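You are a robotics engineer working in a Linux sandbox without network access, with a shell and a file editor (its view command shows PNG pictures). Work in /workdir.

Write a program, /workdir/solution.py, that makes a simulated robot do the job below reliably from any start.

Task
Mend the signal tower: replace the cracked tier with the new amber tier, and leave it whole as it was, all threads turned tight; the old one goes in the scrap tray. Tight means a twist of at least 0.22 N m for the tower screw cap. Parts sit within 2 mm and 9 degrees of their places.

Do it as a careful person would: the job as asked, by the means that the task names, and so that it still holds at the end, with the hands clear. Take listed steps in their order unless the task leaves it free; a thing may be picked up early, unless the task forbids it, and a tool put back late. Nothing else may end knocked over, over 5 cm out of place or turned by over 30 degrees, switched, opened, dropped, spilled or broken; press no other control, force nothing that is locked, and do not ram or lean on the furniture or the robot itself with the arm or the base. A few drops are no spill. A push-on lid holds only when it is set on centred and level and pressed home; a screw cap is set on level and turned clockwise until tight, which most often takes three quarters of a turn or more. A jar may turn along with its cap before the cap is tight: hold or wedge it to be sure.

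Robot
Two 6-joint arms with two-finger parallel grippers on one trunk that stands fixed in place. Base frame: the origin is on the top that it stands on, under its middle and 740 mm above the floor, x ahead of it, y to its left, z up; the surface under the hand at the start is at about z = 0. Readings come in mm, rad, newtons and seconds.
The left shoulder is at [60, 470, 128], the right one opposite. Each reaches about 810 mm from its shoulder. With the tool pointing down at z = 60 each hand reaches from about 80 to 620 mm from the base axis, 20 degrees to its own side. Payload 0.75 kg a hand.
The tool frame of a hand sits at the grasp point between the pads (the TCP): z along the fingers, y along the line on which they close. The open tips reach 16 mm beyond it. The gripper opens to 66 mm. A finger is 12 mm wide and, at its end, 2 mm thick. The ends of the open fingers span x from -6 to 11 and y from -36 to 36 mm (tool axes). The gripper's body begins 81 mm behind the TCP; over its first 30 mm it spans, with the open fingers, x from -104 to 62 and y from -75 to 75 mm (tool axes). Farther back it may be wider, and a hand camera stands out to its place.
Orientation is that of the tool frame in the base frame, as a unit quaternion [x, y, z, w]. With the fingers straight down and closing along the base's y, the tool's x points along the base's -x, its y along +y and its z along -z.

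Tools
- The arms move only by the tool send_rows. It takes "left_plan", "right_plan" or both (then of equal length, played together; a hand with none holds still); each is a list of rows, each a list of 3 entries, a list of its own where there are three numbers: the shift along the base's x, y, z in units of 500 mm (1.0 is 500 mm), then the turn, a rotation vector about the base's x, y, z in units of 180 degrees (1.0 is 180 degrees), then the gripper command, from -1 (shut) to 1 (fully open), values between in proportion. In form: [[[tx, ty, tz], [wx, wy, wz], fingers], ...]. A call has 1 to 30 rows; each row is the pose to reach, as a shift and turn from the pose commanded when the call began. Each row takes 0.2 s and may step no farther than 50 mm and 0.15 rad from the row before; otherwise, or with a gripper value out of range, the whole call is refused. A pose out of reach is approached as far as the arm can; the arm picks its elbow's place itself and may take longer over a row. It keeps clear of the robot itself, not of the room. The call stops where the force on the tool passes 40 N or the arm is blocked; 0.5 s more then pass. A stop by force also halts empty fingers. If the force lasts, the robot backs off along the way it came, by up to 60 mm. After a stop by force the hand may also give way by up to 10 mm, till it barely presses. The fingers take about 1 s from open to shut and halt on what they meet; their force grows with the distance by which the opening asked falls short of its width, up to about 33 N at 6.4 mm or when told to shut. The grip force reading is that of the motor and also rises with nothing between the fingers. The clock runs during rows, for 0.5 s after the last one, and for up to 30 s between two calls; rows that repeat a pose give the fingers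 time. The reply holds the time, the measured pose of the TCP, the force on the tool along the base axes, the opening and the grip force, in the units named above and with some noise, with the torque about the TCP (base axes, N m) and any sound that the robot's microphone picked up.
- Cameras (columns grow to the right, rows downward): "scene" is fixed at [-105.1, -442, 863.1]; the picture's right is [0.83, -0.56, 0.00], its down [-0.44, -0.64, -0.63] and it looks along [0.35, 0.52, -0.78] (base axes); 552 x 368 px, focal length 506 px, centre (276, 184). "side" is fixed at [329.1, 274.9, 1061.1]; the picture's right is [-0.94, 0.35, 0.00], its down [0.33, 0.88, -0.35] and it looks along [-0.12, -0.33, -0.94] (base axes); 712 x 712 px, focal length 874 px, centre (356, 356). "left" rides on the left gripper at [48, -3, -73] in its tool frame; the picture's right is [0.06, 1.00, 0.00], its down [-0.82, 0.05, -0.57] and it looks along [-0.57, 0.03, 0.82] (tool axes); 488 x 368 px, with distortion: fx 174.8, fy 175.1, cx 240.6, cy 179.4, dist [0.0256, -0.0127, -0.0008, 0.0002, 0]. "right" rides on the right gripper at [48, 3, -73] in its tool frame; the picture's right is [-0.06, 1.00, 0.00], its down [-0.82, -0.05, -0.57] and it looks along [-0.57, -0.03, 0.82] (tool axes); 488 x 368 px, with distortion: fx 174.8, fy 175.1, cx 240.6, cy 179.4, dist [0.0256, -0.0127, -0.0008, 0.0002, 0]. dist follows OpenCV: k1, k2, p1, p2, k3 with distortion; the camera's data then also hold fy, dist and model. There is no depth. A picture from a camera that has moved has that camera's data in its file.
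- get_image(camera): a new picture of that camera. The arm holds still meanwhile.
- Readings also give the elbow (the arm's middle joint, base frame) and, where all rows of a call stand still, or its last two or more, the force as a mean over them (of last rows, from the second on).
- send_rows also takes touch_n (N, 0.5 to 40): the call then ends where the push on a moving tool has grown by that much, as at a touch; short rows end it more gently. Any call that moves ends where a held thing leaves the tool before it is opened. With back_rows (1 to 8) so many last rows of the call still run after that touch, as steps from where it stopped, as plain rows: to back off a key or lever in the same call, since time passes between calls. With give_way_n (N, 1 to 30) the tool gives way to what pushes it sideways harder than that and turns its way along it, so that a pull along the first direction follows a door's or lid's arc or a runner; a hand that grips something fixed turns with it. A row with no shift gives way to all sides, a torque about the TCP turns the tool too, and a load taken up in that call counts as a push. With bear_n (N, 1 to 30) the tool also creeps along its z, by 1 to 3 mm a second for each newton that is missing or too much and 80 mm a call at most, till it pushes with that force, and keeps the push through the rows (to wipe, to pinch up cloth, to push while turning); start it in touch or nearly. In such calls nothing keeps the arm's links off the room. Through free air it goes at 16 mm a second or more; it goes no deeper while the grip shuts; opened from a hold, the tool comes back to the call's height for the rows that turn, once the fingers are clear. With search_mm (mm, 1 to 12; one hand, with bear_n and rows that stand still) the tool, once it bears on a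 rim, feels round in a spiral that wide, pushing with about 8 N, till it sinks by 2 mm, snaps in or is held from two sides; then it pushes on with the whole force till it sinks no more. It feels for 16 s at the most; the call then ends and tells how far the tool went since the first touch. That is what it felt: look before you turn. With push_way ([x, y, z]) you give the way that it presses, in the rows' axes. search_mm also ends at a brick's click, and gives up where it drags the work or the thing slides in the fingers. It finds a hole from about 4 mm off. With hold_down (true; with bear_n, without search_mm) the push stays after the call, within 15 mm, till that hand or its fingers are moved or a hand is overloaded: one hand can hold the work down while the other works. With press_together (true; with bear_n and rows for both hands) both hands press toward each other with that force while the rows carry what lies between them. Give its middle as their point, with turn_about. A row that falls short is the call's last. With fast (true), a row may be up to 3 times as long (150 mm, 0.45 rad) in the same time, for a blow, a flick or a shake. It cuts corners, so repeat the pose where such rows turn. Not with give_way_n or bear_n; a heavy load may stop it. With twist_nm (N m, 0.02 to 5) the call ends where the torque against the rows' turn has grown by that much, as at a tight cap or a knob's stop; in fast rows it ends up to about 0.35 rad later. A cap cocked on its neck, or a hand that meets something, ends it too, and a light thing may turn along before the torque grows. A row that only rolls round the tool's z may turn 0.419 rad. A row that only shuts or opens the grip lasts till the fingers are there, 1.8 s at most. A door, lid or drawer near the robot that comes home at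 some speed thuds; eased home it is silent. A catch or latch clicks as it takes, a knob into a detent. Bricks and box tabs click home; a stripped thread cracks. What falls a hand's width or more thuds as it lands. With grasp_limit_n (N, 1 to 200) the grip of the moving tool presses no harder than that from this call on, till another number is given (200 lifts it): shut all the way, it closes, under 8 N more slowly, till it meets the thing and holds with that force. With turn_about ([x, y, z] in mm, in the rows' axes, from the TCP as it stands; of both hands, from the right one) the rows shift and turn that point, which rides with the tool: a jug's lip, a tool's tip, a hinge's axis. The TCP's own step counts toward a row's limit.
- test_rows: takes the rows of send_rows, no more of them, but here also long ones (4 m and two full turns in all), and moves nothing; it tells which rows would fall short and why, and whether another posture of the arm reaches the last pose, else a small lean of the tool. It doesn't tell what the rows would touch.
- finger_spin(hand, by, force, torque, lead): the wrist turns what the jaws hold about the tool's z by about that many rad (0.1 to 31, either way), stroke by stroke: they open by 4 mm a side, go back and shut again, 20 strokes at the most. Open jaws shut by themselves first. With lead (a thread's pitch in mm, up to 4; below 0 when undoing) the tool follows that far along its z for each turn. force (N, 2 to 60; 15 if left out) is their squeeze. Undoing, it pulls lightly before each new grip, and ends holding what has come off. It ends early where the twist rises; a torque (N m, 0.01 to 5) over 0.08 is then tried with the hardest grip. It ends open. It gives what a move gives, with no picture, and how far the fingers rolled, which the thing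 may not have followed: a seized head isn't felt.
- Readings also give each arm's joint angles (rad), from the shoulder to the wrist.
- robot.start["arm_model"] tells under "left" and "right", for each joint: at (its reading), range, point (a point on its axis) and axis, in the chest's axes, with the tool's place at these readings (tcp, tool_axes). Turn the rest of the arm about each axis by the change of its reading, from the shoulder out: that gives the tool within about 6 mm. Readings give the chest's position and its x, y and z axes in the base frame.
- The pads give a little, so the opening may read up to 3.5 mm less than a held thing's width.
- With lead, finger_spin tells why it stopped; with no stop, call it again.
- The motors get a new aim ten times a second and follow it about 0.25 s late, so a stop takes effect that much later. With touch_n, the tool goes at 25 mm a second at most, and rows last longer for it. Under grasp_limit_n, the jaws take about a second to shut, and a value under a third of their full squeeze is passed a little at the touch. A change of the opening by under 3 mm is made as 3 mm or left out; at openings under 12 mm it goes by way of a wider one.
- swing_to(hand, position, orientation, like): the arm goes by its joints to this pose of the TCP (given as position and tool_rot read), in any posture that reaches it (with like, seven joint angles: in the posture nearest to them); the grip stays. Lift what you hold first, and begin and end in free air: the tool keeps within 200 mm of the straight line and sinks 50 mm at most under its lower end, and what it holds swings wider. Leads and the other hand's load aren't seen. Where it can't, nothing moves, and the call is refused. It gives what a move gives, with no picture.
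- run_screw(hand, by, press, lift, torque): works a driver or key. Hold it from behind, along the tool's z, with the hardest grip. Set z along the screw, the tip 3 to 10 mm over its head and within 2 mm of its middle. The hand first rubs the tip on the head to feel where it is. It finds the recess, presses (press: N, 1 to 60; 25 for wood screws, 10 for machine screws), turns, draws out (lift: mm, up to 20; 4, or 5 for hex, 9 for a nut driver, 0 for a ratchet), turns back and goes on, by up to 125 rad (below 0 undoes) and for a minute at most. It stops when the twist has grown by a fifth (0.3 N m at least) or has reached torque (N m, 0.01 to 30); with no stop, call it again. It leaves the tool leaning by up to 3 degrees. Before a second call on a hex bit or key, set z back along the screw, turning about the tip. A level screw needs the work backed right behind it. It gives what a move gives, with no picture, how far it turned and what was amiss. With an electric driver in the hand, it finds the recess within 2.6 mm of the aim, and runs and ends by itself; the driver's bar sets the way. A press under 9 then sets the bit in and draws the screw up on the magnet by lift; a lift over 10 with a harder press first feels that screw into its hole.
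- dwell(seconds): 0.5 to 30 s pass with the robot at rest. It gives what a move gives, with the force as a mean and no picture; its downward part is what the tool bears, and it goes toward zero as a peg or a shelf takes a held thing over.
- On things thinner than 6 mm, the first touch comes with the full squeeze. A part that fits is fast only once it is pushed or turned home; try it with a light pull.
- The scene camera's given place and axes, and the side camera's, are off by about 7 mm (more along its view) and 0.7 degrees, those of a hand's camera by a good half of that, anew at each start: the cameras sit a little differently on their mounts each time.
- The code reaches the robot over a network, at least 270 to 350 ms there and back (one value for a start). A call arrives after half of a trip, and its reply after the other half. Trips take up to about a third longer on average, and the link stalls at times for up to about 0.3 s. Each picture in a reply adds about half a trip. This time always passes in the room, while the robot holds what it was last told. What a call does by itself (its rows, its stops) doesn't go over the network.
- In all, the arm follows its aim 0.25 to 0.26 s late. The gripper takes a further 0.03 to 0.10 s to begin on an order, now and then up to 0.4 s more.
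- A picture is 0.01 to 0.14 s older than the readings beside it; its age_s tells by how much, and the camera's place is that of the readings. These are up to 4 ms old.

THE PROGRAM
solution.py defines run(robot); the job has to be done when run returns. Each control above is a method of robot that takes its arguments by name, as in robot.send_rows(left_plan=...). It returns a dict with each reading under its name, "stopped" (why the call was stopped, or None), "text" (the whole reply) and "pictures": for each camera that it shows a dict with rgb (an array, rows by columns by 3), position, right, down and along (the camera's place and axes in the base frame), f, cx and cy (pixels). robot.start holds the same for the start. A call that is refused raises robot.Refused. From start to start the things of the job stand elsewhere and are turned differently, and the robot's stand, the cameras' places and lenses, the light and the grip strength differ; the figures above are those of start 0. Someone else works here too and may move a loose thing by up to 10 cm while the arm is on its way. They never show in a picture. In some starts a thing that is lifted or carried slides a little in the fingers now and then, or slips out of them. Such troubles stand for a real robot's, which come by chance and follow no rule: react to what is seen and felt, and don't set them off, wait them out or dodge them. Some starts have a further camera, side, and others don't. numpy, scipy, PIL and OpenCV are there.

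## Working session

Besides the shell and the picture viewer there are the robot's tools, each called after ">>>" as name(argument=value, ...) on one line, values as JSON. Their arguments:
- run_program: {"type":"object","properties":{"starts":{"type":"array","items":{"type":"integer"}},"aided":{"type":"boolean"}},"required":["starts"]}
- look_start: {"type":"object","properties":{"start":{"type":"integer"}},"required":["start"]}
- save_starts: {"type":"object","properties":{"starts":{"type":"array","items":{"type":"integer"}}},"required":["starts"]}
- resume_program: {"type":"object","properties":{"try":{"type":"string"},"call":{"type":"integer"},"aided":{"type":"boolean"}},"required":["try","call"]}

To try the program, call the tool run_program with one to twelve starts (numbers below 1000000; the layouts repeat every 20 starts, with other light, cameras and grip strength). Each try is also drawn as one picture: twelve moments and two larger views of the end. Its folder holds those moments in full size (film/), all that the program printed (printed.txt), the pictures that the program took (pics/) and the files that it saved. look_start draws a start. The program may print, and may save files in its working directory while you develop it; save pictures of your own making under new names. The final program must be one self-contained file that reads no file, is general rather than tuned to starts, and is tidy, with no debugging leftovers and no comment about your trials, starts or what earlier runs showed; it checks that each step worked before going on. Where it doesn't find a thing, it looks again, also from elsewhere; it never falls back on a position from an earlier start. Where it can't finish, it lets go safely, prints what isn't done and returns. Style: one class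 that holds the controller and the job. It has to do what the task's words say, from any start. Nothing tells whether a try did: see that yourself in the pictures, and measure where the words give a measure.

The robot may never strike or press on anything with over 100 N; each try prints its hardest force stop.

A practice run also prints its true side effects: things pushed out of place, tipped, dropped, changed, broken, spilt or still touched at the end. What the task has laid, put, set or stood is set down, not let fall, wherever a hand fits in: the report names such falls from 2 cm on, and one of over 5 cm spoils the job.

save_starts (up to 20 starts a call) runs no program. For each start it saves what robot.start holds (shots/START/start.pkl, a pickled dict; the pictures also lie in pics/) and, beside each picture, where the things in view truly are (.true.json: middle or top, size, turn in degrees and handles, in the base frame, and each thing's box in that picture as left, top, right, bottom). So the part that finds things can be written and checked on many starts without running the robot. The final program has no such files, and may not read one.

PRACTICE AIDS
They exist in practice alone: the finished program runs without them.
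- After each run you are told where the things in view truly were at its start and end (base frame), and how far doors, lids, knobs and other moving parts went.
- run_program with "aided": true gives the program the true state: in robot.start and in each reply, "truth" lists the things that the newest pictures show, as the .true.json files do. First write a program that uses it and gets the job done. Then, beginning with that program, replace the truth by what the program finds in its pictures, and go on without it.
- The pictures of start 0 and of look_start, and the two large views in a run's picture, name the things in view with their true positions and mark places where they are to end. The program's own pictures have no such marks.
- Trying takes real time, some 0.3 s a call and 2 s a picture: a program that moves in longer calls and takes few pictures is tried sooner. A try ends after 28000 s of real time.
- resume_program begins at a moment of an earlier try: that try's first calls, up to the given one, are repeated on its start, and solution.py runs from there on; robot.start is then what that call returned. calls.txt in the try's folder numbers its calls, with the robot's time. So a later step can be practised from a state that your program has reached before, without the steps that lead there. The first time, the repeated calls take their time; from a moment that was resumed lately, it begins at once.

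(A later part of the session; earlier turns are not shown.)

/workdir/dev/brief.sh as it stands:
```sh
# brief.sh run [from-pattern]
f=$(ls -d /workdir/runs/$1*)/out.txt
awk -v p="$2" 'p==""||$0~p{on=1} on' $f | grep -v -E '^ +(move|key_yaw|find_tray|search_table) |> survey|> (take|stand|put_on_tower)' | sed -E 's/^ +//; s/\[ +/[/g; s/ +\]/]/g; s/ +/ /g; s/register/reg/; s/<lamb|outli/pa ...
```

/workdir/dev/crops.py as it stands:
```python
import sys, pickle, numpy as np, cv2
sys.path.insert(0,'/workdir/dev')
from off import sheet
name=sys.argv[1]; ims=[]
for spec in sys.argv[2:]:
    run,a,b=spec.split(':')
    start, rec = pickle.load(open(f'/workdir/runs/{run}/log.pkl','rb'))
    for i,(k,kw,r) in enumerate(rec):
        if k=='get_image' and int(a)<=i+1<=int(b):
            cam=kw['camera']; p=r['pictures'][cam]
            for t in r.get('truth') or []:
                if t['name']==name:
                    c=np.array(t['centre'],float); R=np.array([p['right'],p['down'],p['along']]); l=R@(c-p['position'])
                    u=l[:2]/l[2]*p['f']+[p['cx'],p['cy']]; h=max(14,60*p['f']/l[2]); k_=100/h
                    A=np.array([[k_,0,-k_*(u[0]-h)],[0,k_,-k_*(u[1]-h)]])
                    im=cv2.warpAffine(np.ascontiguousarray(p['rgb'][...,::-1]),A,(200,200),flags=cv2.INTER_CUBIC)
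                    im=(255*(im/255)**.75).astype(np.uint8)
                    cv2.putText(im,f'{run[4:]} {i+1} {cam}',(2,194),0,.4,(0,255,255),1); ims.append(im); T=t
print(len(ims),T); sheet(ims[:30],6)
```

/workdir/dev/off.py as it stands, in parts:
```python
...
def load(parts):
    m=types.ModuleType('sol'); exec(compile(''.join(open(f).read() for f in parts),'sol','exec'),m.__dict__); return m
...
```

>>> run_program(starts=[26,27,28,30,31,32,33,34,35,36,37,38], aided=true)

```text
start 26: the program ran to its end; ended at 675 s after 394 calls; force stops 0; side effects: none; picture: runs/024_start26/film.png
truly, at the start (base frame, mm): green tier middle [270.0, -50.0, 65.0], turned -90.0 degrees; amber tier middle [142.0, -156.0, 23.0], turned -87.0 degrees; red tier middle [270.0, -50.0, 145.0], turned -90.0 degrees; tower screw cap middle [270.0, -50.0, 177.0], turned -90.0 degrees; cracked tier middle [270.0, -50.0, 105.0], turned -90.0 degrees; scrap top [320.0, 190.0, 4.0], turned -87.0 degrees; purple tier middle [380.0, -275.0, 23.0], turned -20.0 degrees; blue tier middle [310.0, -350.0, 23.0], turned -120.0 degrees; scrap tray middle [320.0, 190.0, 20.0], turned -87.0 degrees
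truly, at the end (base frame, mm): green tier middle [270.0, -50.0, 65.0], turned -90.0 degrees; amber tier middle [270.0, -50.0, 105.0], turned -89.0 degrees; red tier middle [270.0, -50.0, 145.0], turned -90.0 degrees; tower screw cap middle [258.0, -137.0, 9.0], turned -153.0 degrees; cracked tier middle [317.0, 191.0, 27.0], turned 37.0 degrees; scrap top [320.0, 190.0, 4.0], turned -87.0 degrees; blue tier middle [310.0, -350.0, 23.0], turned -120.0 degrees; purple tier middle [380.0, -275.0, 23.0], turned -20.0 degrees; scrap tray middle [320.0, 190.0, 20.0], turned -87.0 degrees; signal tower leaflet middle [552.0, 148.0, 133.0], turned -81.0 degrees
Trying again: the cap part slipped out of the fingers.
Trying again: the scrap tray is not where it was.
Trying again: the red part is not where it was.
Trying again: the red part slipped out of the fingers.
Trying again: no arm can bring the cap part where it belongs.
Trying again: no arm can bring the cap part where it belongs.
Trying again: no arm can bring the cap part where it belongs.
Trying again: no arm can bring the cap part where it belongs.
Trying again: no arm can bring the cap part where it belongs.
Trying again: no arm can bring the cap part where it belongs.
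Trying again: no arm can bring the cap part where it belongs.
Trying again: no arm can bring the cap part where it belongs.
Stopped: no arm can bring the cap part where it belongs. Not done: screw the cap on tight.
calls 394 t 641.6 cpu 64

start 27: the program ran to its end; ended at 679 s after 362 calls; force stops 0; side effects: none; picture: runs/024_start27/film.png
truly, at the start (base frame, mm): green tier middle [220.0, 100.0, 65.0], turned -90.0 degrees; amber tier middle [110.0, 74.0, 23.0], turned 57.0 degrees; red tier middle [220.0, 100.0, 145.0], turned -90.0 degrees; tower screw cap middle [220.0, 100.0, 177.0], turned -90.0 degrees; cracked tier middle [220.0, 100.0, 105.0], turned -90.0 degrees; scrap top [270.0, 340.0, 4.0], turned -87.0 degrees; scrap tray middle [270.0, 340.0, 20.0], turned -87.0 degrees; signal tower leaflet middle [478.0, 300.0, 133.0], turned -84.0 degrees; blue tier middle [260.0, -200.0, 23.0], turned -120.0 degrees
truly, at the end (base frame, mm): green tier middle [220.0, 100.0, 65.0], turned -90.0 degrees; amber tier middle [220.0, 100.0, 105.0], turned -89.0 degrees; red tier middle [220.0, 100.0, 145.0], turned -88.0 degrees; tower screw cap middle [137.0, 291.0, 9.0], turned 103.0 degrees; cracked tier middle [266.0, 339.0, 27.0], turned 16.0 degrees; scrap top [270.0, 340.0, 4.0], turned -87.0 degrees; scrap tray middle [270.0, 340.0, 20.0], turned -87.0 degrees; blue tier middle [260.0, -200.0, 23.0], turned -120.0 degrees; signal tower leaflet middle [478.0, 300.0, 133.0], turned -84.0 degrees; purple tier middle [330.0, -125.0, 23.0], turned -20.0 degrees
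Trying again: the cap part slipped out of the fingers.
Trying again: the cap part did not find the rod.
Trying again: the cap part did not find the rod.
Trying again: the cap part slipped out of the fingers.
Trying again: no arm can bring the cap part where it belongs.
Trying again: no arm can bring the cap part where it belongs.
Trying again: no arm can bring the cap part where it belongs.
Trying again: no arm can bring the cap part where it belongs.
Trying again: no arm can bring the cap part where it belongs.
Stopped: no arm can bring the cap part where it belongs. Not done: screw the cap on tight.
calls 362 t 658.1 cpu 49

start 28: the program ran to its end; ended at 683 s after 371 calls; force stops 0; side effects: none; picture: runs/024_start28/film.png
truly, at the start (base frame, mm): green tier middle [170.0, 0.0, 65.0], turned -90.0 degrees; amber tier middle [96.0, -84.0, 23.0], turned 91.0 degrees; red tier middle [170.0, 0.0, 145.0], turned -90.0 degrees; tower screw cap middle [170.0, 0.0, 177.0], turned -90.0 degrees; cracked tier middle [170.0, 0.0, 105.0], turned -90.0 degrees; scrap top [220.0, 240.0, 4.0], turned -87.0 degrees; signal tower leaflet middle [471.0, 309.0, 133.0], turned -86.0 degrees; scrap tray middle [220.0, 240.0, 20.0], turned -87.0 degrees; blue tier middle [210.0, -300.0, 23.0], turned -120.0 degrees; purple tier middle [280.0, -225.0, 23.0], turned -20.0 degrees
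truly, at the end (base frame, mm): green tier middle [170.0, 0.0, 65.0], turned -90.0 degrees; amber tier middle [170.0, 0.0, 105.0], turned -91.0 degrees; red tier middle [170.0, 0.0, 145.0], turned -91.0 degrees; tower screw cap middle [170.0, 0.0, 177.0], turned -149.0 degrees; cracked tier middle [218.0, 243.0, 27.0], turned 22.0 degrees; scrap top [220.0, 240.0, 4.0], turned -87.0 degrees; blue tier middle [210.0, -300.0, 23.0], turned -120.0 degrees; scrap tray middle [220.0, 240.0, 20.0], turned -87.0 degrees; purple tier middle [280.0, -225.0, 23.0], turned -20.0 degrees; signal tower leaflet middle [471.0, 309.0, 133.0], turned -86.0 degrees
Trying again: the amber part slipped out of the fingers.
The tower is mended, its cap is tight and the cracked tier is in the scrap tray.
calls 371 t 682.9 cpu 32

start 30: the program ran to its end; ended at 934 s after 515 calls; force stops 0; side effects: none; picture: runs/024_start30/film.png
truly, at the start (base frame, mm): green tier middle [120.0, -50.0, 65.0], turned -90.0 degrees; amber tier middle [12.0, -179.0, 23.0], turned -76.0 degrees; red tier middle [120.0, -50.0, 145.0], turned -90.0 degrees; tower screw cap middle [120.0, -50.0, 177.0], turned -90.0 degrees; cracked tier middle [120.0, -50.0, 105.0], turned -90.0 degrees; scrap top [170.0, 190.0, 4.0], turned -87.0 degrees; purple tier middle [230.0, -275.0, 23.0], turned -20.0 degrees; blue tier middle [160.0, -350.0, 23.0], turned -120.0 degrees; signal tower leaflet middle [456.0, 149.0, 133.0], turned -73.0 degrees; scrap tray middle [170.0, 190.0, 20.0], turned -87.0 degrees
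truly, at the end (base frame, mm): green tier middle [120.0, -50.0, 65.0], turned -90.0 degrees; amber tier middle [120.0, -50.0, 105.0], turned -92.0 degrees; red tier middle [120.0, -50.0, 145.0], turned -90.0 degrees; tower screw cap middle [120.0, -50.0, 177.0], turned -100.0 degrees; cracked tier middle [163.0, 188.0, 27.0], turned 32.0 degrees; scrap top [170.0, 190.0, 4.0], turned -87.0 degrees; purple tier middle [230.0, -275.0, 23.0], turned -20.0 degrees; blue tier middle [160.0, -350.0, 23.0], turned -120.0 degrees; scrap tray middle [170.0, 190.0, 20.0], turned -87.0 degrees; signal tower leaflet middle [456.0, 149.0, 133.0], turned -73.0 degrees
Trying again: the scrap tray is not where it was.
Trying again: the cap does not get tight.
The tower is mended, its cap is tight and the cracked tier is in the scrap tray.
calls 515 t 934.2 cpu 46

start 31: the program ran to its end; ended at 766 s after 412 calls; force stops 0; side effects: none; picture: runs/024_start31/film.png
truly, at the start (base frame, mm): green tier middle [170.0, -50.0, 65.0], turned -90.0 degrees; amber tier middle [235.0, -185.0, 23.0], turned 103.0 degrees; red tier middle [170.0, -50.0, 145.0], turned -90.0 degrees; tower screw cap middle [170.0, -50.0, 177.0], turned -90.0 degrees; cracked tier middle [170.0, -50.0, 105.0], turned -90.0 degrees; scrap top [220.0, 190.0, 4.0], turned -87.0 degrees; purple tier middle [280.0, -275.0, 23.0], turned -20.0 degrees; signal tower leaflet middle [449.0, 218.0, 133.0], turned -89.0 degrees; scrap tray middle [220.0, 190.0, 20.0], turned -87.0 degrees; blue tier middle [210.0, -350.0, 23.0], turned -120.0 degrees
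truly, at the end (base frame, mm): green tier middle [170.0, -50.0, 65.0], turned -90.0 degrees; amber tier middle [170.0, -50.0, 105.0], turned -91.0 degrees; red tier middle [170.0, -50.0, 145.0], turned -91.0 degrees; tower screw cap middle [170.0, -50.0, 177.0], turned 163.0 degrees; cracked tier middle [217.0, 188.0, 27.0], turned 165.0 degrees; scrap top [220.0, 190.0, 4.0], turned -87.0 degrees; blue tier middle [210.0, -350.0, 23.0], turned -120.0 degrees; purple tier middle [280.0, -275.0, 23.0], turned -20.0 degrees; signal tower leaflet middle [449.0, 218.0, 133.0], turned -89.0 degrees; scrap tray middle [220.0, 190.0, 20.0], turned -87.0 degrees
Trying again: the scrap tray is not where it was.
The tower is mended, its cap is tight and the cracked tier is in the scrap tray.
calls 412 t 765.3 cpu 42

start 32: the program ran to its end; ended at 810 s after 421 calls; force stops 0; side effects: none; picture: runs/024_start32/film.png
truly, at the start (base frame, mm): green tier middle [270.0, -50.0, 65.0], turned -90.0 degrees; amber tier middle [251.0, -149.0, 23.0], turned -175.0 degrees; red tier middle [270.0, -50.0, 145.0], turned -90.0 degrees; tower screw cap middle [270.0, -50.0, 177.0], turned -90.0 degrees; cracked tier middle [270.0, -50.0, 105.0], turned -90.0 degrees; scrap top [320.0, 190.0, 4.0], turned -87.0 degrees; scrap tray middle [320.0, 190.0, 20.0], turned -87.0 degrees; purple tier middle [380.0, -275.0, 23.0], turned -20.0 degrees; blue tier middle [310.0, -350.0, 23.0], turned -120.0 degrees; signal tower leaflet middle [622.0, 58.0, 133.0], turned -101.0 degrees
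truly, at the end (base frame, mm): green tier middle [270.0, -50.0, 65.0], turned -90.0 degrees; amber tier middle [270.0, -49.0, 105.0], turned -92.0 degrees; red tier middle [270.0, -50.0, 145.0], turned -90.0 degrees; tower screw cap middle [270.0, -50.0, 177.0], turned 10.0 degrees; cracked tier middle [322.0, 188.0, 27.0], turned 37.0 degrees; scrap top [320.0, 190.0, 4.0], turned -87.0 degrees; blue tier middle [310.0, -350.0, 23.0], turned -120.0 degrees; purple tier middle [380.0, -275.0, 23.0], turned -20.0 degrees; scrap tray middle [320.0, 190.0, 20.0], turned -87.0 degrees
Trying again: the scrap tray is not where it was.
The tower is mended, its cap is tight and the cracked tier is in the scrap tray.
calls 421 t 810.3 cpu 43

start 33: the program ran to its end; ended at 739 s after 399 calls; force stops 0; side effects: none; picture: runs/024_start33/film.png
truly, at the start (base frame, mm): green tier middle [220.0, -100.0, 65.0], turned -90.0 degrees; amber tier middle [135.0, -85.0, 23.0], turned 142.0 degrees; red tier middle [220.0, -100.0, 145.0], turned -90.0 degrees; tower screw cap middle [220.0, -100.0, 177.0], turned -90.0 degrees; cracked tier middle [220.0, -100.0, 105.0], turned -90.0 degrees; scrap top [270.0, 140.0, 4.0], turned -87.0 degrees; purple tier middle [330.0, -325.0, 23.0], turned -20.0 degrees; blue tier middle [260.0, -400.0, 23.0], turned -120.0 degrees
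truly, at the end (base frame, mm): green tier middle [220.0, -100.0, 65.0], turned -90.0 degrees; amber tier middle [220.0, -100.0, 105.0], turned -92.0 degrees; red tier middle [220.0, -100.0, 145.0], turned -90.0 degrees; tower screw cap middle [220.0, -100.0, 177.0], turned -178.0 degrees; cracked tier middle [258.0, 141.0, 27.0], turned -114.0 degrees; scrap top [270.0, 140.0, 4.0], turned -87.0 degrees; blue tier middle [260.0, -400.0, 23.0], turned -120.0 degrees; purple tier middle [330.0, -325.0, 23.0], turned -20.0 degrees; scrap tray middle [270.0, 140.0, 20.0], turned -87.0 degrees
Trying again: the scrap tray is not where it was.
The tower is mended, its cap is tight and the cracked tier is in the scrap tray.
calls 399 t 738.6 cpu 42

start 34: the program ran to its end; ended at 625 s after 347 calls; force stops 0; side effects: none; picture: runs/024_start34/film.png
truly, at the start (base frame, mm): green tier middle [320.0, 50.0, 65.0], turned -90.0 degrees; amber tier middle [126.0, -66.0, 23.0], turned -124.0 degrees; red tier middle [320.0, 50.0, 145.0], turned -90.0 degrees; tower screw cap middle [320.0, 50.0, 177.0], turned -90.0 degrees; cracked tier middle [320.0, 50.0, 105.0], turned -90.0 degrees; scrap top [370.0, 290.0, 4.0], turned -87.0 degrees; scrap tray middle [370.0, 290.0, 20.0], turned -87.0 degrees; blue tier middle [360.0, -250.0, 23.0], turned -120.0 degrees; signal tower leaflet middle [590.0, 265.0, 133.0], turned -85.0 degrees; purple tier middle [430.0, -175.0, 23.0], turned -20.0 degrees
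truly, at the end (base frame, mm): green tier middle [320.0, 50.0, 65.0], turned -90.0 degrees; amber tier middle [320.0, 50.0, 105.0], turned -87.0 degrees; red tier middle [320.0, 50.0, 145.0], turned -87.0 degrees; tower screw cap middle [320.0, 50.0, 177.0], turned -99.0 degrees; cracked tier middle [374.0, 290.0, 27.0], turned -104.0 degrees; scrap top [370.0, 290.0, 4.0], turned -87.0 degrees; blue tier middle [360.0, -250.0, 23.0], turned -120.0 degrees; scrap tray middle [370.0, 290.0, 20.0], turned -87.0 degrees; purple tier middle [430.0, -175.0, 23.0], turned -20.0 degrees; signal tower leaflet middle [590.0, 265.0, 133.0], turned -85.0 degrees
The tower is mended, its cap is tight and the cracked tier is in the scrap tray.
calls 347 t 624.9 cpu 30

start 35: the program ran to its end; ended at 1054 s after 576 calls; force stops 0; side effects: none; picture: runs/024_start35/film.png
truly, at the start (base frame, mm): green tier middle [270.0, 0.0, 65.0], turned -90.0 degrees; amber tier middle [289.0, -116.0, 23.0], turned 32.0 degrees; red tier middle [270.0, 0.0, 145.0], turned -90.0 degrees; tower screw cap middle [270.0, 0.0, 177.0], turned -90.0 degrees; cracked tier middle [270.0, 0.0, 105.0], turned -90.0 degrees; scrap top [320.0, 240.0, 4.0], turned -87.0 degrees; scrap tray middle [320.0, 240.0, 20.0], turned -87.0 degrees; signal tower leaflet middle [535.0, 196.0, 133.0], turned -79.0 degrees; purple tier middle [380.0, -225.0, 23.0], turned -20.0 degrees; blue tier middle [310.0, -300.0, 23.0], turned -120.0 degrees
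truly, at the end (base frame, mm): green tier middle [270.0, 0.0, 65.0], turned -90.0 degrees; amber tier middle [270.0, 0.0, 105.0], turned -91.0 degrees; red tier middle [270.0, 0.0, 145.0], turned -87.0 degrees; tower screw cap middle [270.0, 0.0, 177.0], turned 13.0 degrees; cracked tier middle [317.0, 240.0, 27.0], turned 81.0 degrees; scrap top [320.0, 240.0, 4.0], turned -87.0 degrees; blue tier middle [310.0, -300.0, 23.0], turned -120.0 degrees; scrap tray middle [320.0, 240.0, 20.0], turned -87.0 degrees; purple tier middle [380.0, -225.0, 23.0], turned -20.0 degrees; signal tower leaflet middle [535.0, 196.0, 133.0], turned -79.0 degrees
Trying again: the scrap tray is not where it was.
Trying again: the red part does not sit home.
Trying again: the red part does not sit home.
The tower is mended, its cap is tight and the cracked tier is in the scrap tray.
calls 576 t 1053.7 cpu 52

start 36: the program ran to its end; ended at 687 s after 359 calls; force stops 0; side effects: none; picture: runs/024_start36/film.png
truly, at the start (base frame, mm): green tier middle [220.0, -50.0, 65.0], turned -90.0 degrees; amber tier middle [327.0, -98.0, 23.0], turned -69.0 degrees; red tier middle [220.0, -50.0, 145.0], turned -90.0 degrees; tower screw cap middle [220.0, -50.0, 177.0], turned -90.0 degrees; cracked tier middle [220.0, -50.0, 105.0], turned -90.0 degrees; scrap top [270.0, 190.0, 4.0], turned -87.0 degrees; purple tier middle [330.0, -275.0, 23.0], turned -20.0 degrees; scrap tray middle [270.0, 190.0, 20.0], turned -87.0 degrees; blue tier middle [260.0, -350.0, 23.0], turned -120.0 degrees; signal tower leaflet middle [507.0, 283.0, 133.0], turned -81.0 degrees
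truly, at the end (base frame, mm): green tier middle [220.0, -50.0, 65.0], turned -90.0 degrees; amber tier middle [220.0, -50.0, 105.0], turned -90.0 degrees; red tier middle [220.0, -50.0, 145.0], turned -91.0 degrees; tower screw cap middle [220.0, -50.0, 177.0], turned 166.0 degrees; cracked tier middle [268.0, 193.0, 27.0], turned -27.0 degrees; scrap top [270.0, 190.0, 4.0], turned -87.0 degrees; blue tier middle [260.0, -350.0, 23.0], turned -120.0 degrees; purple tier middle [330.0, -275.0, 23.0], turned -20.0 degrees; scrap tray middle [270.0, 190.0, 20.0], turned -87.0 degrees; signal tower leaflet middle [507.0, 283.0, 133.0], turned -81.0 degrees
Trying again: the red part slipped out of the fingers.
The tower is mended, its cap is tight and the cracked tier is in the scrap tray.
calls 359 t 687.2 cpu 32

start 37: the program ran to its end; ended at 758 s after 401 calls; force stops 0; side effects: none; picture: runs/024_start37/film.png
truly, at the start (base frame, mm): green tier middle [170.0, 50.0, 65.0], turned -90.0 degrees; amber tier middle [151.0, -153.0, 23.0], turned -38.0 degrees; red tier middle [170.0, 50.0, 145.0], turned -90.0 degrees; tower screw cap middle [170.0, 50.0, 177.0], turned -90.0 degrees; cracked tier middle [170.0, 50.0, 105.0], turned -90.0 degrees; scrap top [220.0, 290.0, 4.0], turned -87.0 degrees; signal tower leaflet middle [502.0, 223.0, 133.0], turned -92.0 degrees; scrap tray middle [220.0, 290.0, 20.0], turned -87.0 degrees; blue tier middle [210.0, -250.0, 23.0], turned -120.0 degrees; purple tier middle [280.0, -175.0, 23.0], turned -20.0 degrees
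truly, at the end (base frame, mm): green tier middle [170.0, 50.0, 65.0], turned -90.0 degrees; amber tier middle [170.0, 50.0, 105.0], turned -92.0 degrees; red tier middle [170.0, 50.0, 145.0], turned -89.0 degrees; tower screw cap middle [170.0, 50.0, 177.0], turned 70.0 degrees; cracked tier middle [217.0, 290.0, 27.0], turned 36.0 degrees; scrap top [220.0, 290.0, 4.0], turned -87.0 degrees; blue tier middle [210.0, -250.0, 23.0], turned -120.0 degrees; scrap tray middle [220.0, 290.0, 20.0], turned -87.0 degrees; purple tier middle [280.0, -175.0, 23.0], turned -20.0 degrees; signal tower leaflet middle [502.0, 223.0, 133.0], turned -92.0 degrees
Trying again: the cracked part slipped out of the fingers.
Trying again: the red part does not sit home.
The tower is mended, its cap is tight and the cracked tier is in the scrap tray.
calls 401 t 757.5 cpu 38

start 38: the program ran to its end; ended at 916 s after 492 calls; force stops 0; side effects: none; picture: runs/024_start38/film.png
truly, at the start (base frame, mm): green tier middle [220.0, -50.0, 65.0], turned -90.0 degrees; amber tier middle [340.0, -155.0, 23.0], turned 85.0 degrees; red tier middle [220.0, -50.0, 145.0], turned -90.0 degrees; tower screw cap middle [220.0, -50.0, 177.0], turned -90.0 degrees; cracked tier middle [220.0, -50.0, 105.0], turned -90.0 degrees; scrap top [270.0, 190.0, 4.0], turned -87.0 degrees; scrap tray middle [270.0, 190.0, 20.0], turned -87.0 degrees; purple tier middle [330.0, -275.0, 23.0], turned -20.0 degrees; blue tier middle [260.0, -350.0, 23.0], turned -120.0 degrees; signal tower leaflet middle [590.0, 136.0, 133.0], turned -93.0 degrees
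truly, at the end (base frame, mm): green tier middle [220.0, -50.0, 65.0], turned -90.0 degrees; amber tier middle [220.0, -50.0, 105.0], turned -91.0 degrees; red tier middle [220.0, -50.0, 145.0], turned -91.0 degrees; tower screw cap middle [220.0, -50.0, 177.0], turned -169.0 degrees; cracked tier middle [264.0, 195.0, 27.0], turned 7.0 degrees; scrap top [270.0, 190.0, 4.0], turned -87.0 degrees; blue tier middle [260.0, -350.0, 23.0], turned -120.0 degrees; purple tier middle [330.0, -275.0, 23.0], turned -20.0 degrees; scrap tray middle [270.0, 190.0, 20.0], turned -87.0 degrees
Trying again: the scrap tray is not where it was.
Trying again: the scrap tray is not where it was.
The tower is mended, its cap is tight and the cracked tier is in the scrap tray.
calls 492 t 915.7 cpu 52
```

```bash
cd /workdir && cat > dev/slips.py <<'EOF'
import sys, pickle, glob, numpy as np
for f in sorted(glob.glob(f'/workdir/runs/{sys.argv[1]}*/log.pkl')):
    start, rec = pickle.load(open(f,'rb')); T={t['name']:t for t in start.get('truth') or []}
    for i,(k,kw,r) in enumerate(rec):
        before=dict(T)
        for t in r.get('truth') or []: T[t['name']]=t
        if 'left the tool' in r['text'] or 'heard' in r['text']:
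            hand='left' if 'left_plan' in kw else 'right'; p0=rec[i-1][2][hand+'_position']
            after=dict(T)
            for _,_,q in rec[i+1:i+9]:
                for t in q.get('truth') or []: after[t['name']]=t
            ch=[(n,before[n]['centre'],after[n]['centre'],after[n]['tilt']) for n in after if n in before and np.linalg.norm(np.subtract(after[n]['centre'],before[n]['centre']))>2]
            print(f[14:25],i+1,r['time'],hand,p0,'->',r[hand+'_position'],(r['stopped'] or '')[:16],'thud' in r['text'],ch)
EOF
python3 dev/slips.py 024; for s in 26 27; do echo == $s; bash dev/brief.sh 024_start$s 'bring cap tower' | grep -v -E '^(roll)' | head -48 | cut -c1-165; done
```

```text
== 26
> bring cap tower #359 t635
reg f75 left tower q0.84 d[-0.5 -2.3 -0.2] [-0.3 0. -0.9]
reg f76 right tower q0.66 d[1.2 9.4 -8.] [-1.5 -0.1 -0.3]
locate cap table [260. -140. 0.] yaw0.0 tilt0.0 TRUE [258.0, -137.0] z0.0 key117 tilt0
> free_hands #366 t642
reg f77 left tower q0.83 d[-0.5 -2.2 -1.] [-0.3 0.1 -0.7]
reg f78 right tower q0.65 d[1.6 11.1 -9.8] [-1.6 0.2 -0.4]
locate cap table [260. -140. 0.] yaw0.0 tilt0.0 TRUE [258.0, -137.0] z0.0 key117 tilt0
> free_hands #370 t642
reg f79 left tower q0.83 d[-0.4 -2.1 -0.8] [-0.4 0.1 -0.9]
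reg f80 right tower q0.66 d[0.8 3.2 0.3] [0.4 -0.2 0.2]
locate cap table [260. -140. 0.] yaw0.0 tilt0.0 TRUE [258.0, -137.0] z0.0 key117 tilt0
> free_hands #374 t642
reg f81 left tower q0.84 d[-0.5 -2.1 -0.9] [-0.3 0.2 -0.9]
reg f82 right tower q0.65 d[0.7 4.5 -3.9] [-0.4 -0. 0.1]
locate cap table [260. -140. 0.] yaw0.0 tilt0.0 TRUE [258.0, -137.0] z0.0 key117 tilt0
> free_hands #378 t642
reg f83 left tower q0.83 d[-0.5 -2.1 -0.8] [-0.3 0.1 -0.9]
reg f84 right tower q0.65 d[0.5 2.6 -0.6] [0.3 -0.1 0.1]
locate cap table [260. -140. 0.] yaw0.0 tilt0.0 TRUE [258.0, -137.0] z0.0 key117 tilt0
> free_hands #382 t642
reg f85 left tower q0.82 d[-0.4 -2. -0.8] [-0.3 0.1 -0.8]
reg f86 right tower q0.66 d[0.5 4. -3.] [-0.2 -0. -0.]
locate cap table [260. -140. 0.] yaw0.0 tilt0.0 TRUE [258.0, -137.0] z0.0 key117 tilt0
> free_hands #386 t642
reg f87 left tower q0.82 d[-0.6 -1.8 -0.6] [-0.3 0.2 -1.]
reg f88 right tower q0.65 d[1.4 9.4 -10.] [-1.8 0.1 -0.3]
locate cap table [260. -140. 0.] yaw0.0 tilt0.0 TRUE [258.0, -137.0] z0.0 key117 tilt0
> free_hands #390 t642
reg f89 left tower q0.83 d[-0.5 -2.2 -1.1] [-0.3 0.1 -0.8]
reg f90 right tower q0.65 d[1.7 11.3 -10.2] [-1.8 0.1 -0.4]
locate cap table [260. -140. 0.] yaw0.0 tilt0.0 TRUE [258.0, -137.0] z0.0 key117 tilt0
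> free_hands #394 t642
EXC RuntimeError(RuntimeError('no arm can bring the cap part where it belongs'))
> free_hands #394 t642
== 27
> bring cap tower #234 t445
reg f45 left tower q0.85 d[-0.4 0.7 -3.5] [0.5 0.2 -0.2]
reg f46 right tower q0.62 d[0.1 6.8 -6.6] [-3.2 -0.5 -1.2]
locate cap table [148. 220. 0.] yaw0.0 tilt0.0 TRUE [155.0, 219.0] z0.0 key44 tilt180
plan cap left -> tower [213.6 98.6 168.] yaw-105.0 tilt0.0 from [148. 220. 23.] yaw165.0 tilt0.0
> inspect left cap #241 t452
reg f47 left part q0.76 d[-0.9 -4.4 4.1] [0.1 0.5 0.]
inspect [147.1 215.6 4.1] yaw0.0 tilt0.0 TRUE [155.0, 219.0] z0.0 key44 tilt180 tower [213.6 98.6]
settle #248 l [147.2 215.2 26.7] h56 l0.2 s0.473 F[-0.7 0. -1.5] Tz-0.01 w65.8 miss[-0.1 0.3 0.4][-0.1 0.2 -0.1]
grip #249 -1 l [147.3 215.3 26.7] h57 l0.3 s0.474 F[0.8 -1.3 0.1] Tz0.01 w52.1
> thread_on_rod left #250 t474
reg f48 left part q0.79 d[0.5 0.1 0.2] [0.2 4.7 -0.]
check_held True grip [0.8 0.2 22.8] -> [213.7 98.6 200.8] yaw-105.0 tilt4.7 TRUE [220.0, 100.0] z197.0 key-61 tilt180
reg f49 left tower q0.76 d[-0.7 -1.2 -2.5] [-0. 0.1 0.5]
reg f50 left part q0.76 d[0.4 -0.3 -0.2] [-0. 1. 0.]
check_held True grip [1.2 -0. 22.6] -> [212. 99.4 182.9] yaw-104.9 tilt1.4 TRUE [220.0, 100.0] z176.0 key-61 tilt175
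reg f51 left tower q0.77 d[-0. -0.4 -0.9] [0.1 0. 0.3]
settle #256 l [213.3 99.3 204.] h-54 l5.6 s0.785 F[4.1 -8.6 3.1] Tz0.01 w52.1 miss[-0.3 0.4 0.6][-0.2 0.1 -0.1]
feel #259 l [213.3 99.3 204.] h-55 l6.4 s0.780 F[4.3 -7.6 9.] Tz0.02 w52.1 miss[-0.3 0.3 -16.4][0.7 0.4 0.2] left 16.4 drag 2.6
reg f52 left part q0.77 d[-0. -0. -0.1] [0.1 0.1 -0.]
check_held True grip [1.2 -0.1 22.5] -> [212.9 98. 181.5] yaw-105.2 tilt0.7 TRUE [221.0, 100.0] z173.0 key-61 tilt174
reg f53 left tower q0.78 d[-0.4 -0.2 -0.8] [-0. -0. 0.3]
# 261 send_rows {'bear_n': 8, 'search_mm': 5} None | left joints allow a turn about the tool's z of: [2.094, -3.84] the left tool went since the first touch: [-8.1, 
feel #262 l [205.4 98.7 201.8] h-54 l8.4 s0.763 F[0.1 -5.2 13.2] Tz0.02 w52.1 miss[7.7 1.1 -14.3][2.8 0.9 1.] left 14.3 drag 2.6
reg f54 left part q0.71 d[1.7 -0.1 -1.] [0.2 7.4 -0.]
check_held True grip [2.9 -0.2 21.5] -> [206. 98.1 180.1] yaw-105.6 tilt5.7 TRUE [214.0, 99.0] z176.0 key-63 tilt178
reg f55 left tower q0.76 d[-0.6 -0.5 0.3] [-0. 0.1 0.5]
EXC RuntimeError('the cap part did not find the rod')
EXC RuntimeError('the cap part did not find the rod')
> free_hands #263 t508
> put_on_table left #263 t508
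reg f56 left part q0.71 d[-0.3 -0.1 0.3] [0. -0.4 -0.]
check_held True grip [2.6 -0.3 21.9] -> [161. -55.9 129.4] yaw-44.7 tilt0.9 TRUE [169.0, -53.0] z125.0 key-1 tilt177
reg f57 left part q0.48 d[0.7 0.4 -1.3] [-0.3 3. 0.1]
check_held True grip [3.2 0. 20.6] -> [158.7 -53.9 38.3] yaw-45.1 tilt3.8 TRUE [167.0, -52.0] z33.0 key-2 tilt177
feel #276 l [156.7 -60.4 24.5] h21 l17.0 s0.811 F[-2.8 6.5 11.2] Tz0.02 w52.1 miss[1.9 2.6 -11.8][1.4 -0.5 0.6] left 11.8 drag 14.4
grip #277 1 l [156.4 -60.2 19.2] h21 l16.6 s0.811 F[-4.1 5.5 4.7] Tz0.03 w65.1
grip #279 1 l [154. -55.1 232.4] h20 l15.6 s0.933 F[-1.6 14.1 -6.6] Tz-0.04 w65.9
reg f58 left tower q0.84 d[-0.4 0.9 -4.5] [0.9 0.1 -0.6]
reg f59 right tower q0.62 d[-0.2 6.8 -6.2] [-2.6 -0.2 -1.1]
locate cap table [156. -60. 0.] yaw-45.6 tilt0.0 TRUE [166.0, -60.0] z0.0 key-2 tilt180
plan cap left -> tower [213.4 98.8 168.] yaw-29.9 tilt0.0 from [156. -60. 23.] yaw45.0 tilt0.0
> inspect left cap #285 t541
reg f60 left part q0.74 d[3. -3.1 3.2] [0.4 -0.2 0.]
inspect [159. -63.1 3.2] yaw-45.6 tilt0.0 TRUE [166.0, -60.0] z0.0 key-2 tilt180 tower [213.4 98.8]
settle #291 l [159.3 -63. 25.4] h-55 l0.5 s0.909 F[-2. 11.8 -0.9] Tz0.00 w65.9 miss[-0.3 -0. 0.8][-0.2 0.5 -0.1]
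grip #292 -1 l [159.8 -62.8 27.3] h-55 l0.6 s0.911 F[-1.4 9.3 0.5] Tz-0.04 w52.8
> thread_on_rod left #293 t562Traceback (most recent call last):
  File "/workdir/dev/slips.py", line 12, in <module>
    ch=[(n,before[n]['centre'],after[n]['centre'],after[n]['tilt']) for n in after if n in before and np.linalg.norm(np.subtract(after[n]['centre'],before[n]['centre']))>2]
                                                                                                                                 ~~~~~~~~^^^^^^^^^^
KeyError: 'centre'
```

```bash
cd /workdir && sed -i "s/if n in before and/if n in before and 'centre' in after[n] and/" dev/slips.py && python3 dev/slips.py 024 | cut -c1-260; python3 dev/crops.py 'tower screw cap' 024_start27:90:125 024_start27:236:256 024_start27:280:290 024_start27:320:335
```

```text
024_start26 84 177.8 right [272.8, -49.8, 235.7] -> [266.4, -185.3, 239.4] stopped in row 1 True [('tower screw cap', [269.0, -50.0, 226.0], [258.0, -137.0, 9.0], 0)]
024_start26 297 537.4 right [453.2, -142.5, 33.5] -> [452.1, -142.4, 142.6] stopped in row 5 False [('red tier', [453.0, -141.0, 23.0], [447.0, -156.0, 23.0], 0)]
024_start27 79 172.8 left [216.6, 91.9, 239.7] -> [187.4, 122.0, 240.8] stopped in row 6 True [('tower screw cap', [221.0, 102.0, 225.0], [155.0, 219.0, 9.0], 180)]
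024_start27 338 650.5 left [97.5, 197.5, 29.7] -> [99.3, 195.5, 189.1] stopped in row 7 False [('tower screw cap', [106.0, 212.0, 9.0], [137.0, 291.0, 9.0], 0)]
024_start28 186 344.3 right [102.1, -93.1, 33.4] -> [101.9, -92.3, 186.6] stopped in row 7 False [('amber tier', [96.0, -84.0, 23.0], [99.0, -125.0, 23.0], 0)]
024_start30 368 663.3 right [119.4, -45.1, 198.5] -> [120.0, -46.4, 202.6] stopped in row 1 False []
024_start36 100 215.2 right [216.2, -40.6, 154.2] -> [215.5, -41.2, 206.9] stopped in row 9 False []
024_start37 139 286.7 left [165.3, 44.7, 118.0] -> [164.9, 45.0, 196.5] stopped in row 1 False []
24 {'name': 'tower screw cap', 'centre': [106.0, 213.0, 9.0], 'size': [54.0, 54.0, 18.0], 'yaw': -145.0, 'tilt': 180, 'foot_top_z': [0.0, 18.0]}
```

View /workdir/dev/a.png

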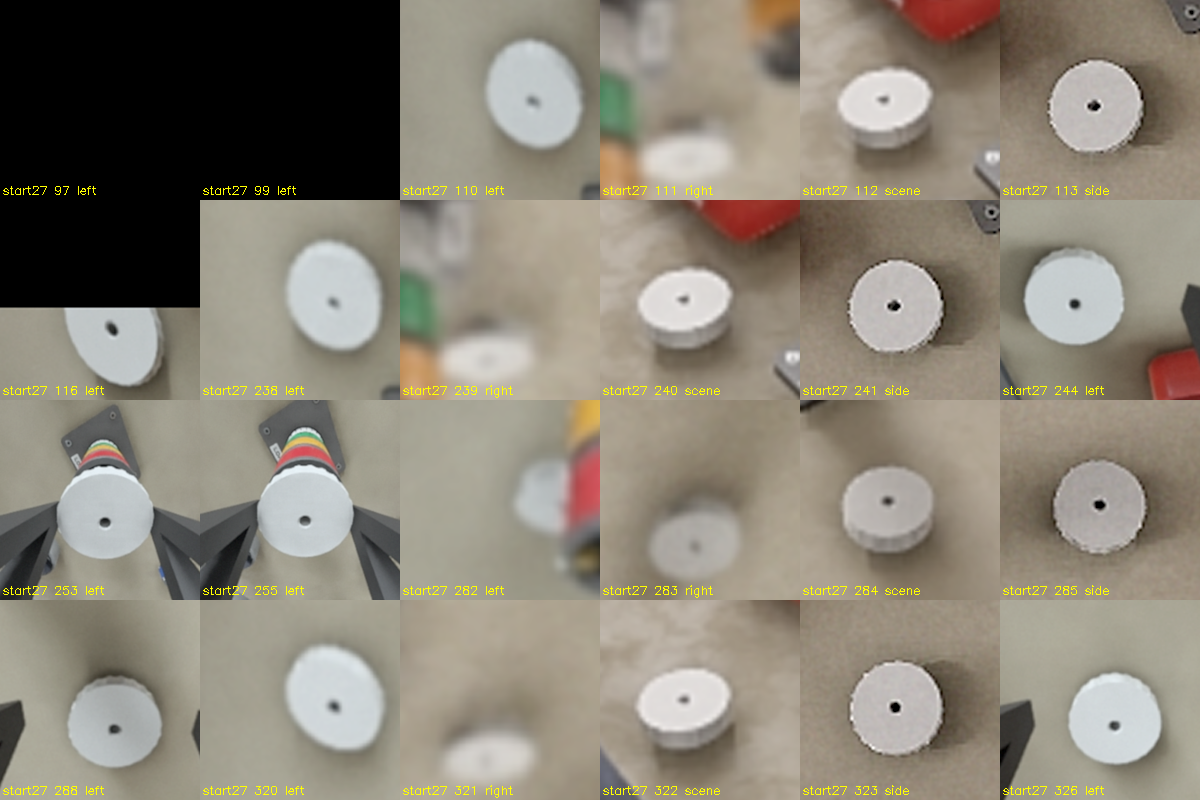

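```bash
cd /workdir && for s in 31 38; do echo == $s; grep -A14 '> put_in_tray' runs/024_start$s/out.txt | grep -E 'move|find_tray|put_in' | head -6| sed -E 's/ +/ /g' | cut -c1-150; done; for s in 35 37; do echo == $s; bash dev/brief.sh 024_start$s | grep -B7 "sit home" | grep -v EXC | cut -c1-160; done; echo == 30;  bash dev/brief.sh 024_start30 'screw_tight' | head -64 | cut -c1-120
```

```text
== 31
 > put_in_tray left #142 t276
 move #143 l [198.3 201.2 301.6] h48 l0.1 s0.792 F[ 3.7 -7.3 3.6] Tz-0.03 w52.8 miss[ 1.4 -3. -1.6][0.1 0.1 0.2]
 find_tray None
 move #145 l [226. 342.2 332.4] h-82 l21.8 s0.711 F[ 2.5 -3. -0.2] Tz0.12 w52.8 miss[ 4. -2.2 -2.4][-0.1 0.7 0.2]
 find_tray [224. 192. 0.] yaw90.0 tilt0.0
 move #151 l [199.7 198.6 300.1] h50 l0.1 s0.794 F[-2.8 6. -6.6] Tz-0.04 w52.8 miss[ 0. -0.8 -0.1][-0.1 0.1 -0.1]
== 38
 > put_in_tray left #152 t298
 move #153 l [245.4 192.5 302.9] h47 l0.6 s0.826 F[ 3.4 -6.7 3.4] Tz-0.06 w52.6 miss[ 2. -4.4 -2.9][ 0.5 0.3 -0.5]
 find_tray None
 move #155 l [225.6 343.2 335.3] h-74 l22.3 s0.706 F[ 4.8 -2.3 5.1] Tz0.12 w52.6 miss[ 4.4 -3.2 -5.3][ 0.3 1.4 -0.1]
 find_tray [276. 188. 0.] yaw96.0 tilt0.0
 move #161 l [251.8 188.5 298.8] h45 l0.1 s0.831 F[-3.6 6.6 -7.7] Tz-0.09 w52.6 miss[-0.4 3.9 1.2][-0.1 -0.1 0.3]
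== 35
feel #368 l [272.4 0.9 195.5] h-9 l11.1 s0.899 F[5.6 -11.5 2.] Tz-0.03 w52.8 miss[0.3 -0.1 -0.2][0.1 0. -0.2] left 0.2 drag 5.3
feel #372 l [272.8 0.7 159.2] h-9 l11.3 s0.872 F[-2.4 3. 6.8] Tz-0.02 w52.8 miss[0. 0.1 -14.9][0.2 0.1 0.3] left 14.9 drag 0.1
grip #373 1 l [272.8 0.8 159.2] h-9 l11.3 s0.872 F[0.9 -1. 0.] Tz-0.03 w65.8
> inspect left red #373 t694
reg f66 left tower q0.71 d[0.3 -0.1 0.5] [-0.1 -0.2 -0.]
reg f67 left part q0.95 d[-0.3 0.4 6.7] [0.1 0.8 -0.]
inspect [272.8 -0.1 128.7] yaw-178.2 tilt0.0 TRUE [270.0, 0.0] z126.0 key-176 tilt2 tower [273.1 -0.6]
--
reg f77 left tower q0.84 d[-0.3 0.3 -0.3] [0. 0. 0.1]
feel #424 l [267.1 0.2 162.8] h-7 l14.1 s0.855 F[2.2 -3.2 18.3] Tz-0.07 w52.8 miss[0.3 -0.6 -14.6][1.2 0.2 -0.1] left 14.6 drag 3.9
grip #425 1 l [267. 0.1 162.8] h-7 l14.1 s0.855 F[2. -3.7 1.8] Tz-0.02 w65.8
> inspect left red #425 t774
reg f78 left tower q0.71 d[-0. 0.2 -0.7] [-0.1 -0.1 -0.2]
reg f79 left part q0.96 d[-0.5 0.7 7.2] [0. 0.8 -0.]
inspect [267.3 -0.1 129.2] yaw-177.6 tilt0.0 TRUE [270.0, 0.0] z126.0 key-176 tilt2 tower [267.8 -0.8]
== 37
feel #248 l [168.7 52.1 198.4] h14 l0.6 s0.838 F[2.7 -11.1 3.9] Tz-0.01 w52.7 miss[-0.3 -0.2 0.8][-0.1 -0.1 -0.1] left -0.8 drag 2.6
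feel #254 l [168.5 51.5 163.5] h14 l1.2 s0.807 F[2. -5.8 14.1] Tz-0.03 w52.7 miss[-0.1 0.5 -15.3][0.4 0.1 0.2] left 15.3 drag 4.1
grip #255 1 l [168.2 52.3 160.3] h14 l0.8 s0.804 F[0.5 -1.5 4.3] Tz-0.01 w65.7
> inspect left red #255 t491
reg f49 left tower q0.65 d[0.4 -0.7 0.9] [-0.3 -0.2 -0.]
reg f50 left part q0.88 d[-0.5 0.2 7.1] [0.9 0.7 0.]
inspect [167.9 51.8 129.1] yaw-176.8 tilt0.0 TRUE [170.0, 50.0] z126.0 key-177 tilt2 tower [168.3 51.6]
== 30
> screw_tight right #354 t631
# 355 send_rows {'twist_nm': 0.15} None | right joints allow a turn about the tool's z of: [0.349, -5.585]
roll #355 -96 r [116.2 -49.8 193.2] h-150 l1.9 s0.824 F[0.8 -0.2 -8.9] Tz0.08 w52.4
grip #356 1 r [115.8 -52.2 193.2] h-151 l1.9 s0.823 F[-0.9 -3. -1.6] Tz0.07 w65.9
roll #358 301 r [116.5 -53.3 195.9] h150 l1.6 s0.829 F[-0.9 -7.2 -3.4] Tz-0.02 w65.9
settle #366 r [117.2 -49.9 201.2] h150 l0.4 s0.832 F[0.9 2.7 3.2] Tz0.04 w65.9 miss[-1.1 -0.9 -7.4][0.1 0.4 -0.]
grip #367 -1 r [117.7 -50. 201.1] h150 l0.4 s0.832 F[1.1 3.6 5.1] Tz0.01 w49.7
# 368 send_rows {'twist_nm': 0.15} STOP stopped in row 14 (right hand): the held thing left the tool; the commanded pose
roll #368 -300 r [118.2 -51.3 205.2] h49 l1.6 s0.829 F[0.3 -1.9 -0.7] Tz-0.03 w0.0
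grip #369 1 r [118.2 -51.3 205.2] h49 l1.6 s0.829 F[0.3 1.5 1.5] Tz-0.03 w65.9
roll #370 11 r [117.8 -51.2 205.2] h60 l1.7 s0.829 F[-1.2 -3.5 -1.9] Tz0.00 w65.9
settle #379 r [115.1 -44.9 191.] h59 l2.0 s0.821 F[1.7 8.4 2.7] Tz-0.03 w65.9 miss[1.1 -5.9 -0.][-1.9 -0.7 0.]
grip #380 -1 r [110.6 -46.5 191.] h59 l1.8 s0.821 F[-3.1 0.2 -0.1] Tz-0.15 w52.1
roll #381 -3 r [110.9 -46.2 191.] h57 l1.9 s0.821 F[-1.4 5.6 -0.2] Tz0.07 w52.1
roll #382 -3 r [111.1 -45.7 190.9] h54 l1.9 s0.821 F[-0.9 9.9 4.7] Tz-0.03 w52.1
roll #383 -3 r [111.4 -45.4 190.8] h51 l1.9 s0.821 F[-0.1 9.8 4.2] Tz0.04 w52.1
roll #384 -3 r [111.8 -45.2 190.8] h47 l2.0 s0.821 F[1.6 9.8 4.3] Tz0.06 w52.1
roll #385 -3 r [112. -45. 190.8] h45 l2.1 s0.820 F[0.9 9.7 -0.8] Tz0.14 w52.1
roll #386 -3 r [112.3 -44.6 190.6] h42 l2.2 s0.820 F[0.9 8.2 -0.5] Tz0.10 w52.1
roll #387 -3 r [112.7 -44.3 190.6] h38 l2.2 s0.820 F[0.8 7.8 -1.6] Tz0.13 w52.1
roll #388 -3 r [112.9 -44.1 190.6] h36 l2.2 s0.820 F[0.1 7.5 -4.9] Tz0.10 w52.1
roll #389 -3 r [113.3 -43.9 190.6] h33 l2.3 s0.820 F[1.2 10.5 0.5] Tz0.11 w52.1
roll #390 -3 r [114. -43.7 190.6] h30 l2.3 s0.820 F[1.5 12.1 1.] Tz0.05 w52.1
roll #391 -3 r [114.4 -43.6 190.7] h27 l2.3 s0.820 F[0.6 6.1 -7.3] Tz0.10 w52.1
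roll #392 -3 r [114.7 -43.4 190.8] h23 l2.4 s0.820 F[2.7 12.6 -4.7] Tz0.10 w52.1
roll #393 -3 r [115.1 -43.3 190.8] h20 l2.4 s0.820 F[1.6 8.1 -6.2] Tz0.03 w52.1
roll #394 -3 r [115.7 -43.2 190.9] h18 l2.3 s0.821 F[1.7 7.9 -6.3] Tz0.09 w52.1
roll #395 -3 r [116.1 -43.1 190.9] h14 l2.4 s0.821 F[1.5 11.5 -5.] Tz0.09 w52.1
roll #396 -3 r [116.5 -43. 190.8] h11 l2.5 s0.821 F[2. 11.3 -2.4] Tz0.04 w52.1
roll #397 -3 r [117. -43. 190.8] h8 l2.5 s0.820 F[2.7 10.6 -0.7] Tz0.07 w52.1
roll #398 -3 r [117.4 -43. 190.7] h6 l2.5 s0.821 F[2.2 11. -0.2] Tz0.05 w52.1
roll #399 -3 r [117.9 -43.1 190.7] h2 l2.5 s0.820 F[2.7 11. 0.] Tz0.09 w52.1
roll #400 -3 r [118.1 -43.2 190.7] h-1 l2.5 s0.820 F[2.6 3.5 -9.2] Tz0.10 w52.1
roll #401 -3 r [118.6 -43.3 190.7] h-4 l2.6 s0.820 F[3.3 2.6 -8.] Tz0.09 w52.1
roll #402 -3 r [119. -43.5 190.7] h-7 l2.5 s0.820 F[2.5 2.2 -8.7] Tz0.03 w52.1
roll #403 -3 r [119.4 -43.6 190.8] h-10 l2.6 s0.820 F[3.2 2.9 -8.9] Tz0.08 w52.1
roll #404 -3 r [119.7 -43.7 190.9] h-13 l2.6 s0.820 F[2.5 1.8 -8.1] Tz0.07 w52.1
roll #405 -3 r [120.1 -43.9 190.9] h-16 l2.6 s0.820 F[4. 2.6 -9.9] Tz0.08 w52.1
roll #406 -3 r [120.8 -44. 190.9] h-18 l2.6 s0.820 F[2.8 2.5 -8.8] Tz0.05 w52.1
roll #407 -3 r [121.2 -44.3 191.] h-22 l2.5 s0.820 F[2.8 2.9 -7.8] Tz0.08 w52.1
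roll #408 -3 r [121.7 -44.6 191.] h-25 l2.4 s0.820 F[5.8 2.1 -8.6] Tz0.03 w52.1
roll #409 -3 r [122. -44.8 191.] h-28 l2.4 s0.820 F[5.6 2.6 -7.7] Tz0.06 w52.1
roll #410 -3 r [122.4 -44.9 190.9] h-31 l2.2 s0.821 F[3.9 -0.8 -10.4] Tz0.06 w52.1
EXC RuntimeError('the cap does not get tight')
EXC RuntimeError('the cap does not get tight')
> free_hands #410 t712
grip #411 1 r [122.2 -45.6 190.9] h-31 l2.1 s0.821 F[0.1 0.9 1.6] Tz-0.02 w65.9
reg f83 left tower q0.69 d[0.6 2.9 2.1] [-0.2 0. -0.9]
reg f84 right tower q0.70 d[2.3 0.5 3.2] [0.2 -0.1 0.1]
locate cap tower [116.5 -50.5 168.] yaw179.6 tilt0.0 TRUE [120.0, -50.0] z170.0 key154 tilt0
plan cap right -> tower [116.5 -50.5 168.] yaw179.6 tilt0.0 from [116.5 -50.5 191.] yaw-150.0 tilt0.0
> inspect right cap #418 t720
reg f85 right tower q0.79 d[0.1 0.6 2.7] [0.1 -0.3 -0.]
reg f86 right part q0.76 d[-0.3 -0.2 1.3] [-0. 0.1 -0.]
inspect [115.9 -49.9 169.3] yaw179.6 tilt0.0 TRUE [120.0, -50.0] z170.0 key154 tilt0 tower [116.2 -49.7]
settle #429 r [116.1 -49.3 192.2] h-52 l0.1 s0.825 F[0.9 7.8 2.1] Tz0.02 w65.9 miss[-0.2 -0.6 0.1][-0. -0. -0.1]
grip #430 -1 r [116.1 -50.6 192.3] h-52 l0.3 s0.825 F[0.2 0.3 -0.8] Tz0.01 w52.1
> unscrew right #430 t743
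roll #431 202 r [116.8 -50. 192.4] h149 l0.3 s0.824 F[1.2 4.8 0.5] Tz-0.06 w52.1
feel #432 r [116.8 -50. 192.5] h150 l0.3 s0.825 F[0.7 -3.4 -16.2] Tz-0.05 w52.1 miss[0. -0. 7.9][0.2 -0.1 -0.1] left 7.9
grip #433 1 r [116.9 -50. 192.5] h150 l0.1 s0.825 F[0.7 -2.1 -0.7] Tz0.01 w65.9
roll #435 -300 r [115.8 -50.4 193.9] h-149 l0.3 s0.826 F[0.6 3.4 -0.5] Tz0.03 w65.9
settle #440 r [116.7 -49.7 192.5] h-149 l0.4 s0.825 F[0.7 2.9 -0.6] Tz0.02 w65.9 miss[-0.5 0. 0.4][0. 0.4 0.]
grip #441 -1 r [116.3 -49.8 192.5] h-149 l0.4 s0.825 F[0.9 5.4 -0.5] Tz0.01 w52.4
```

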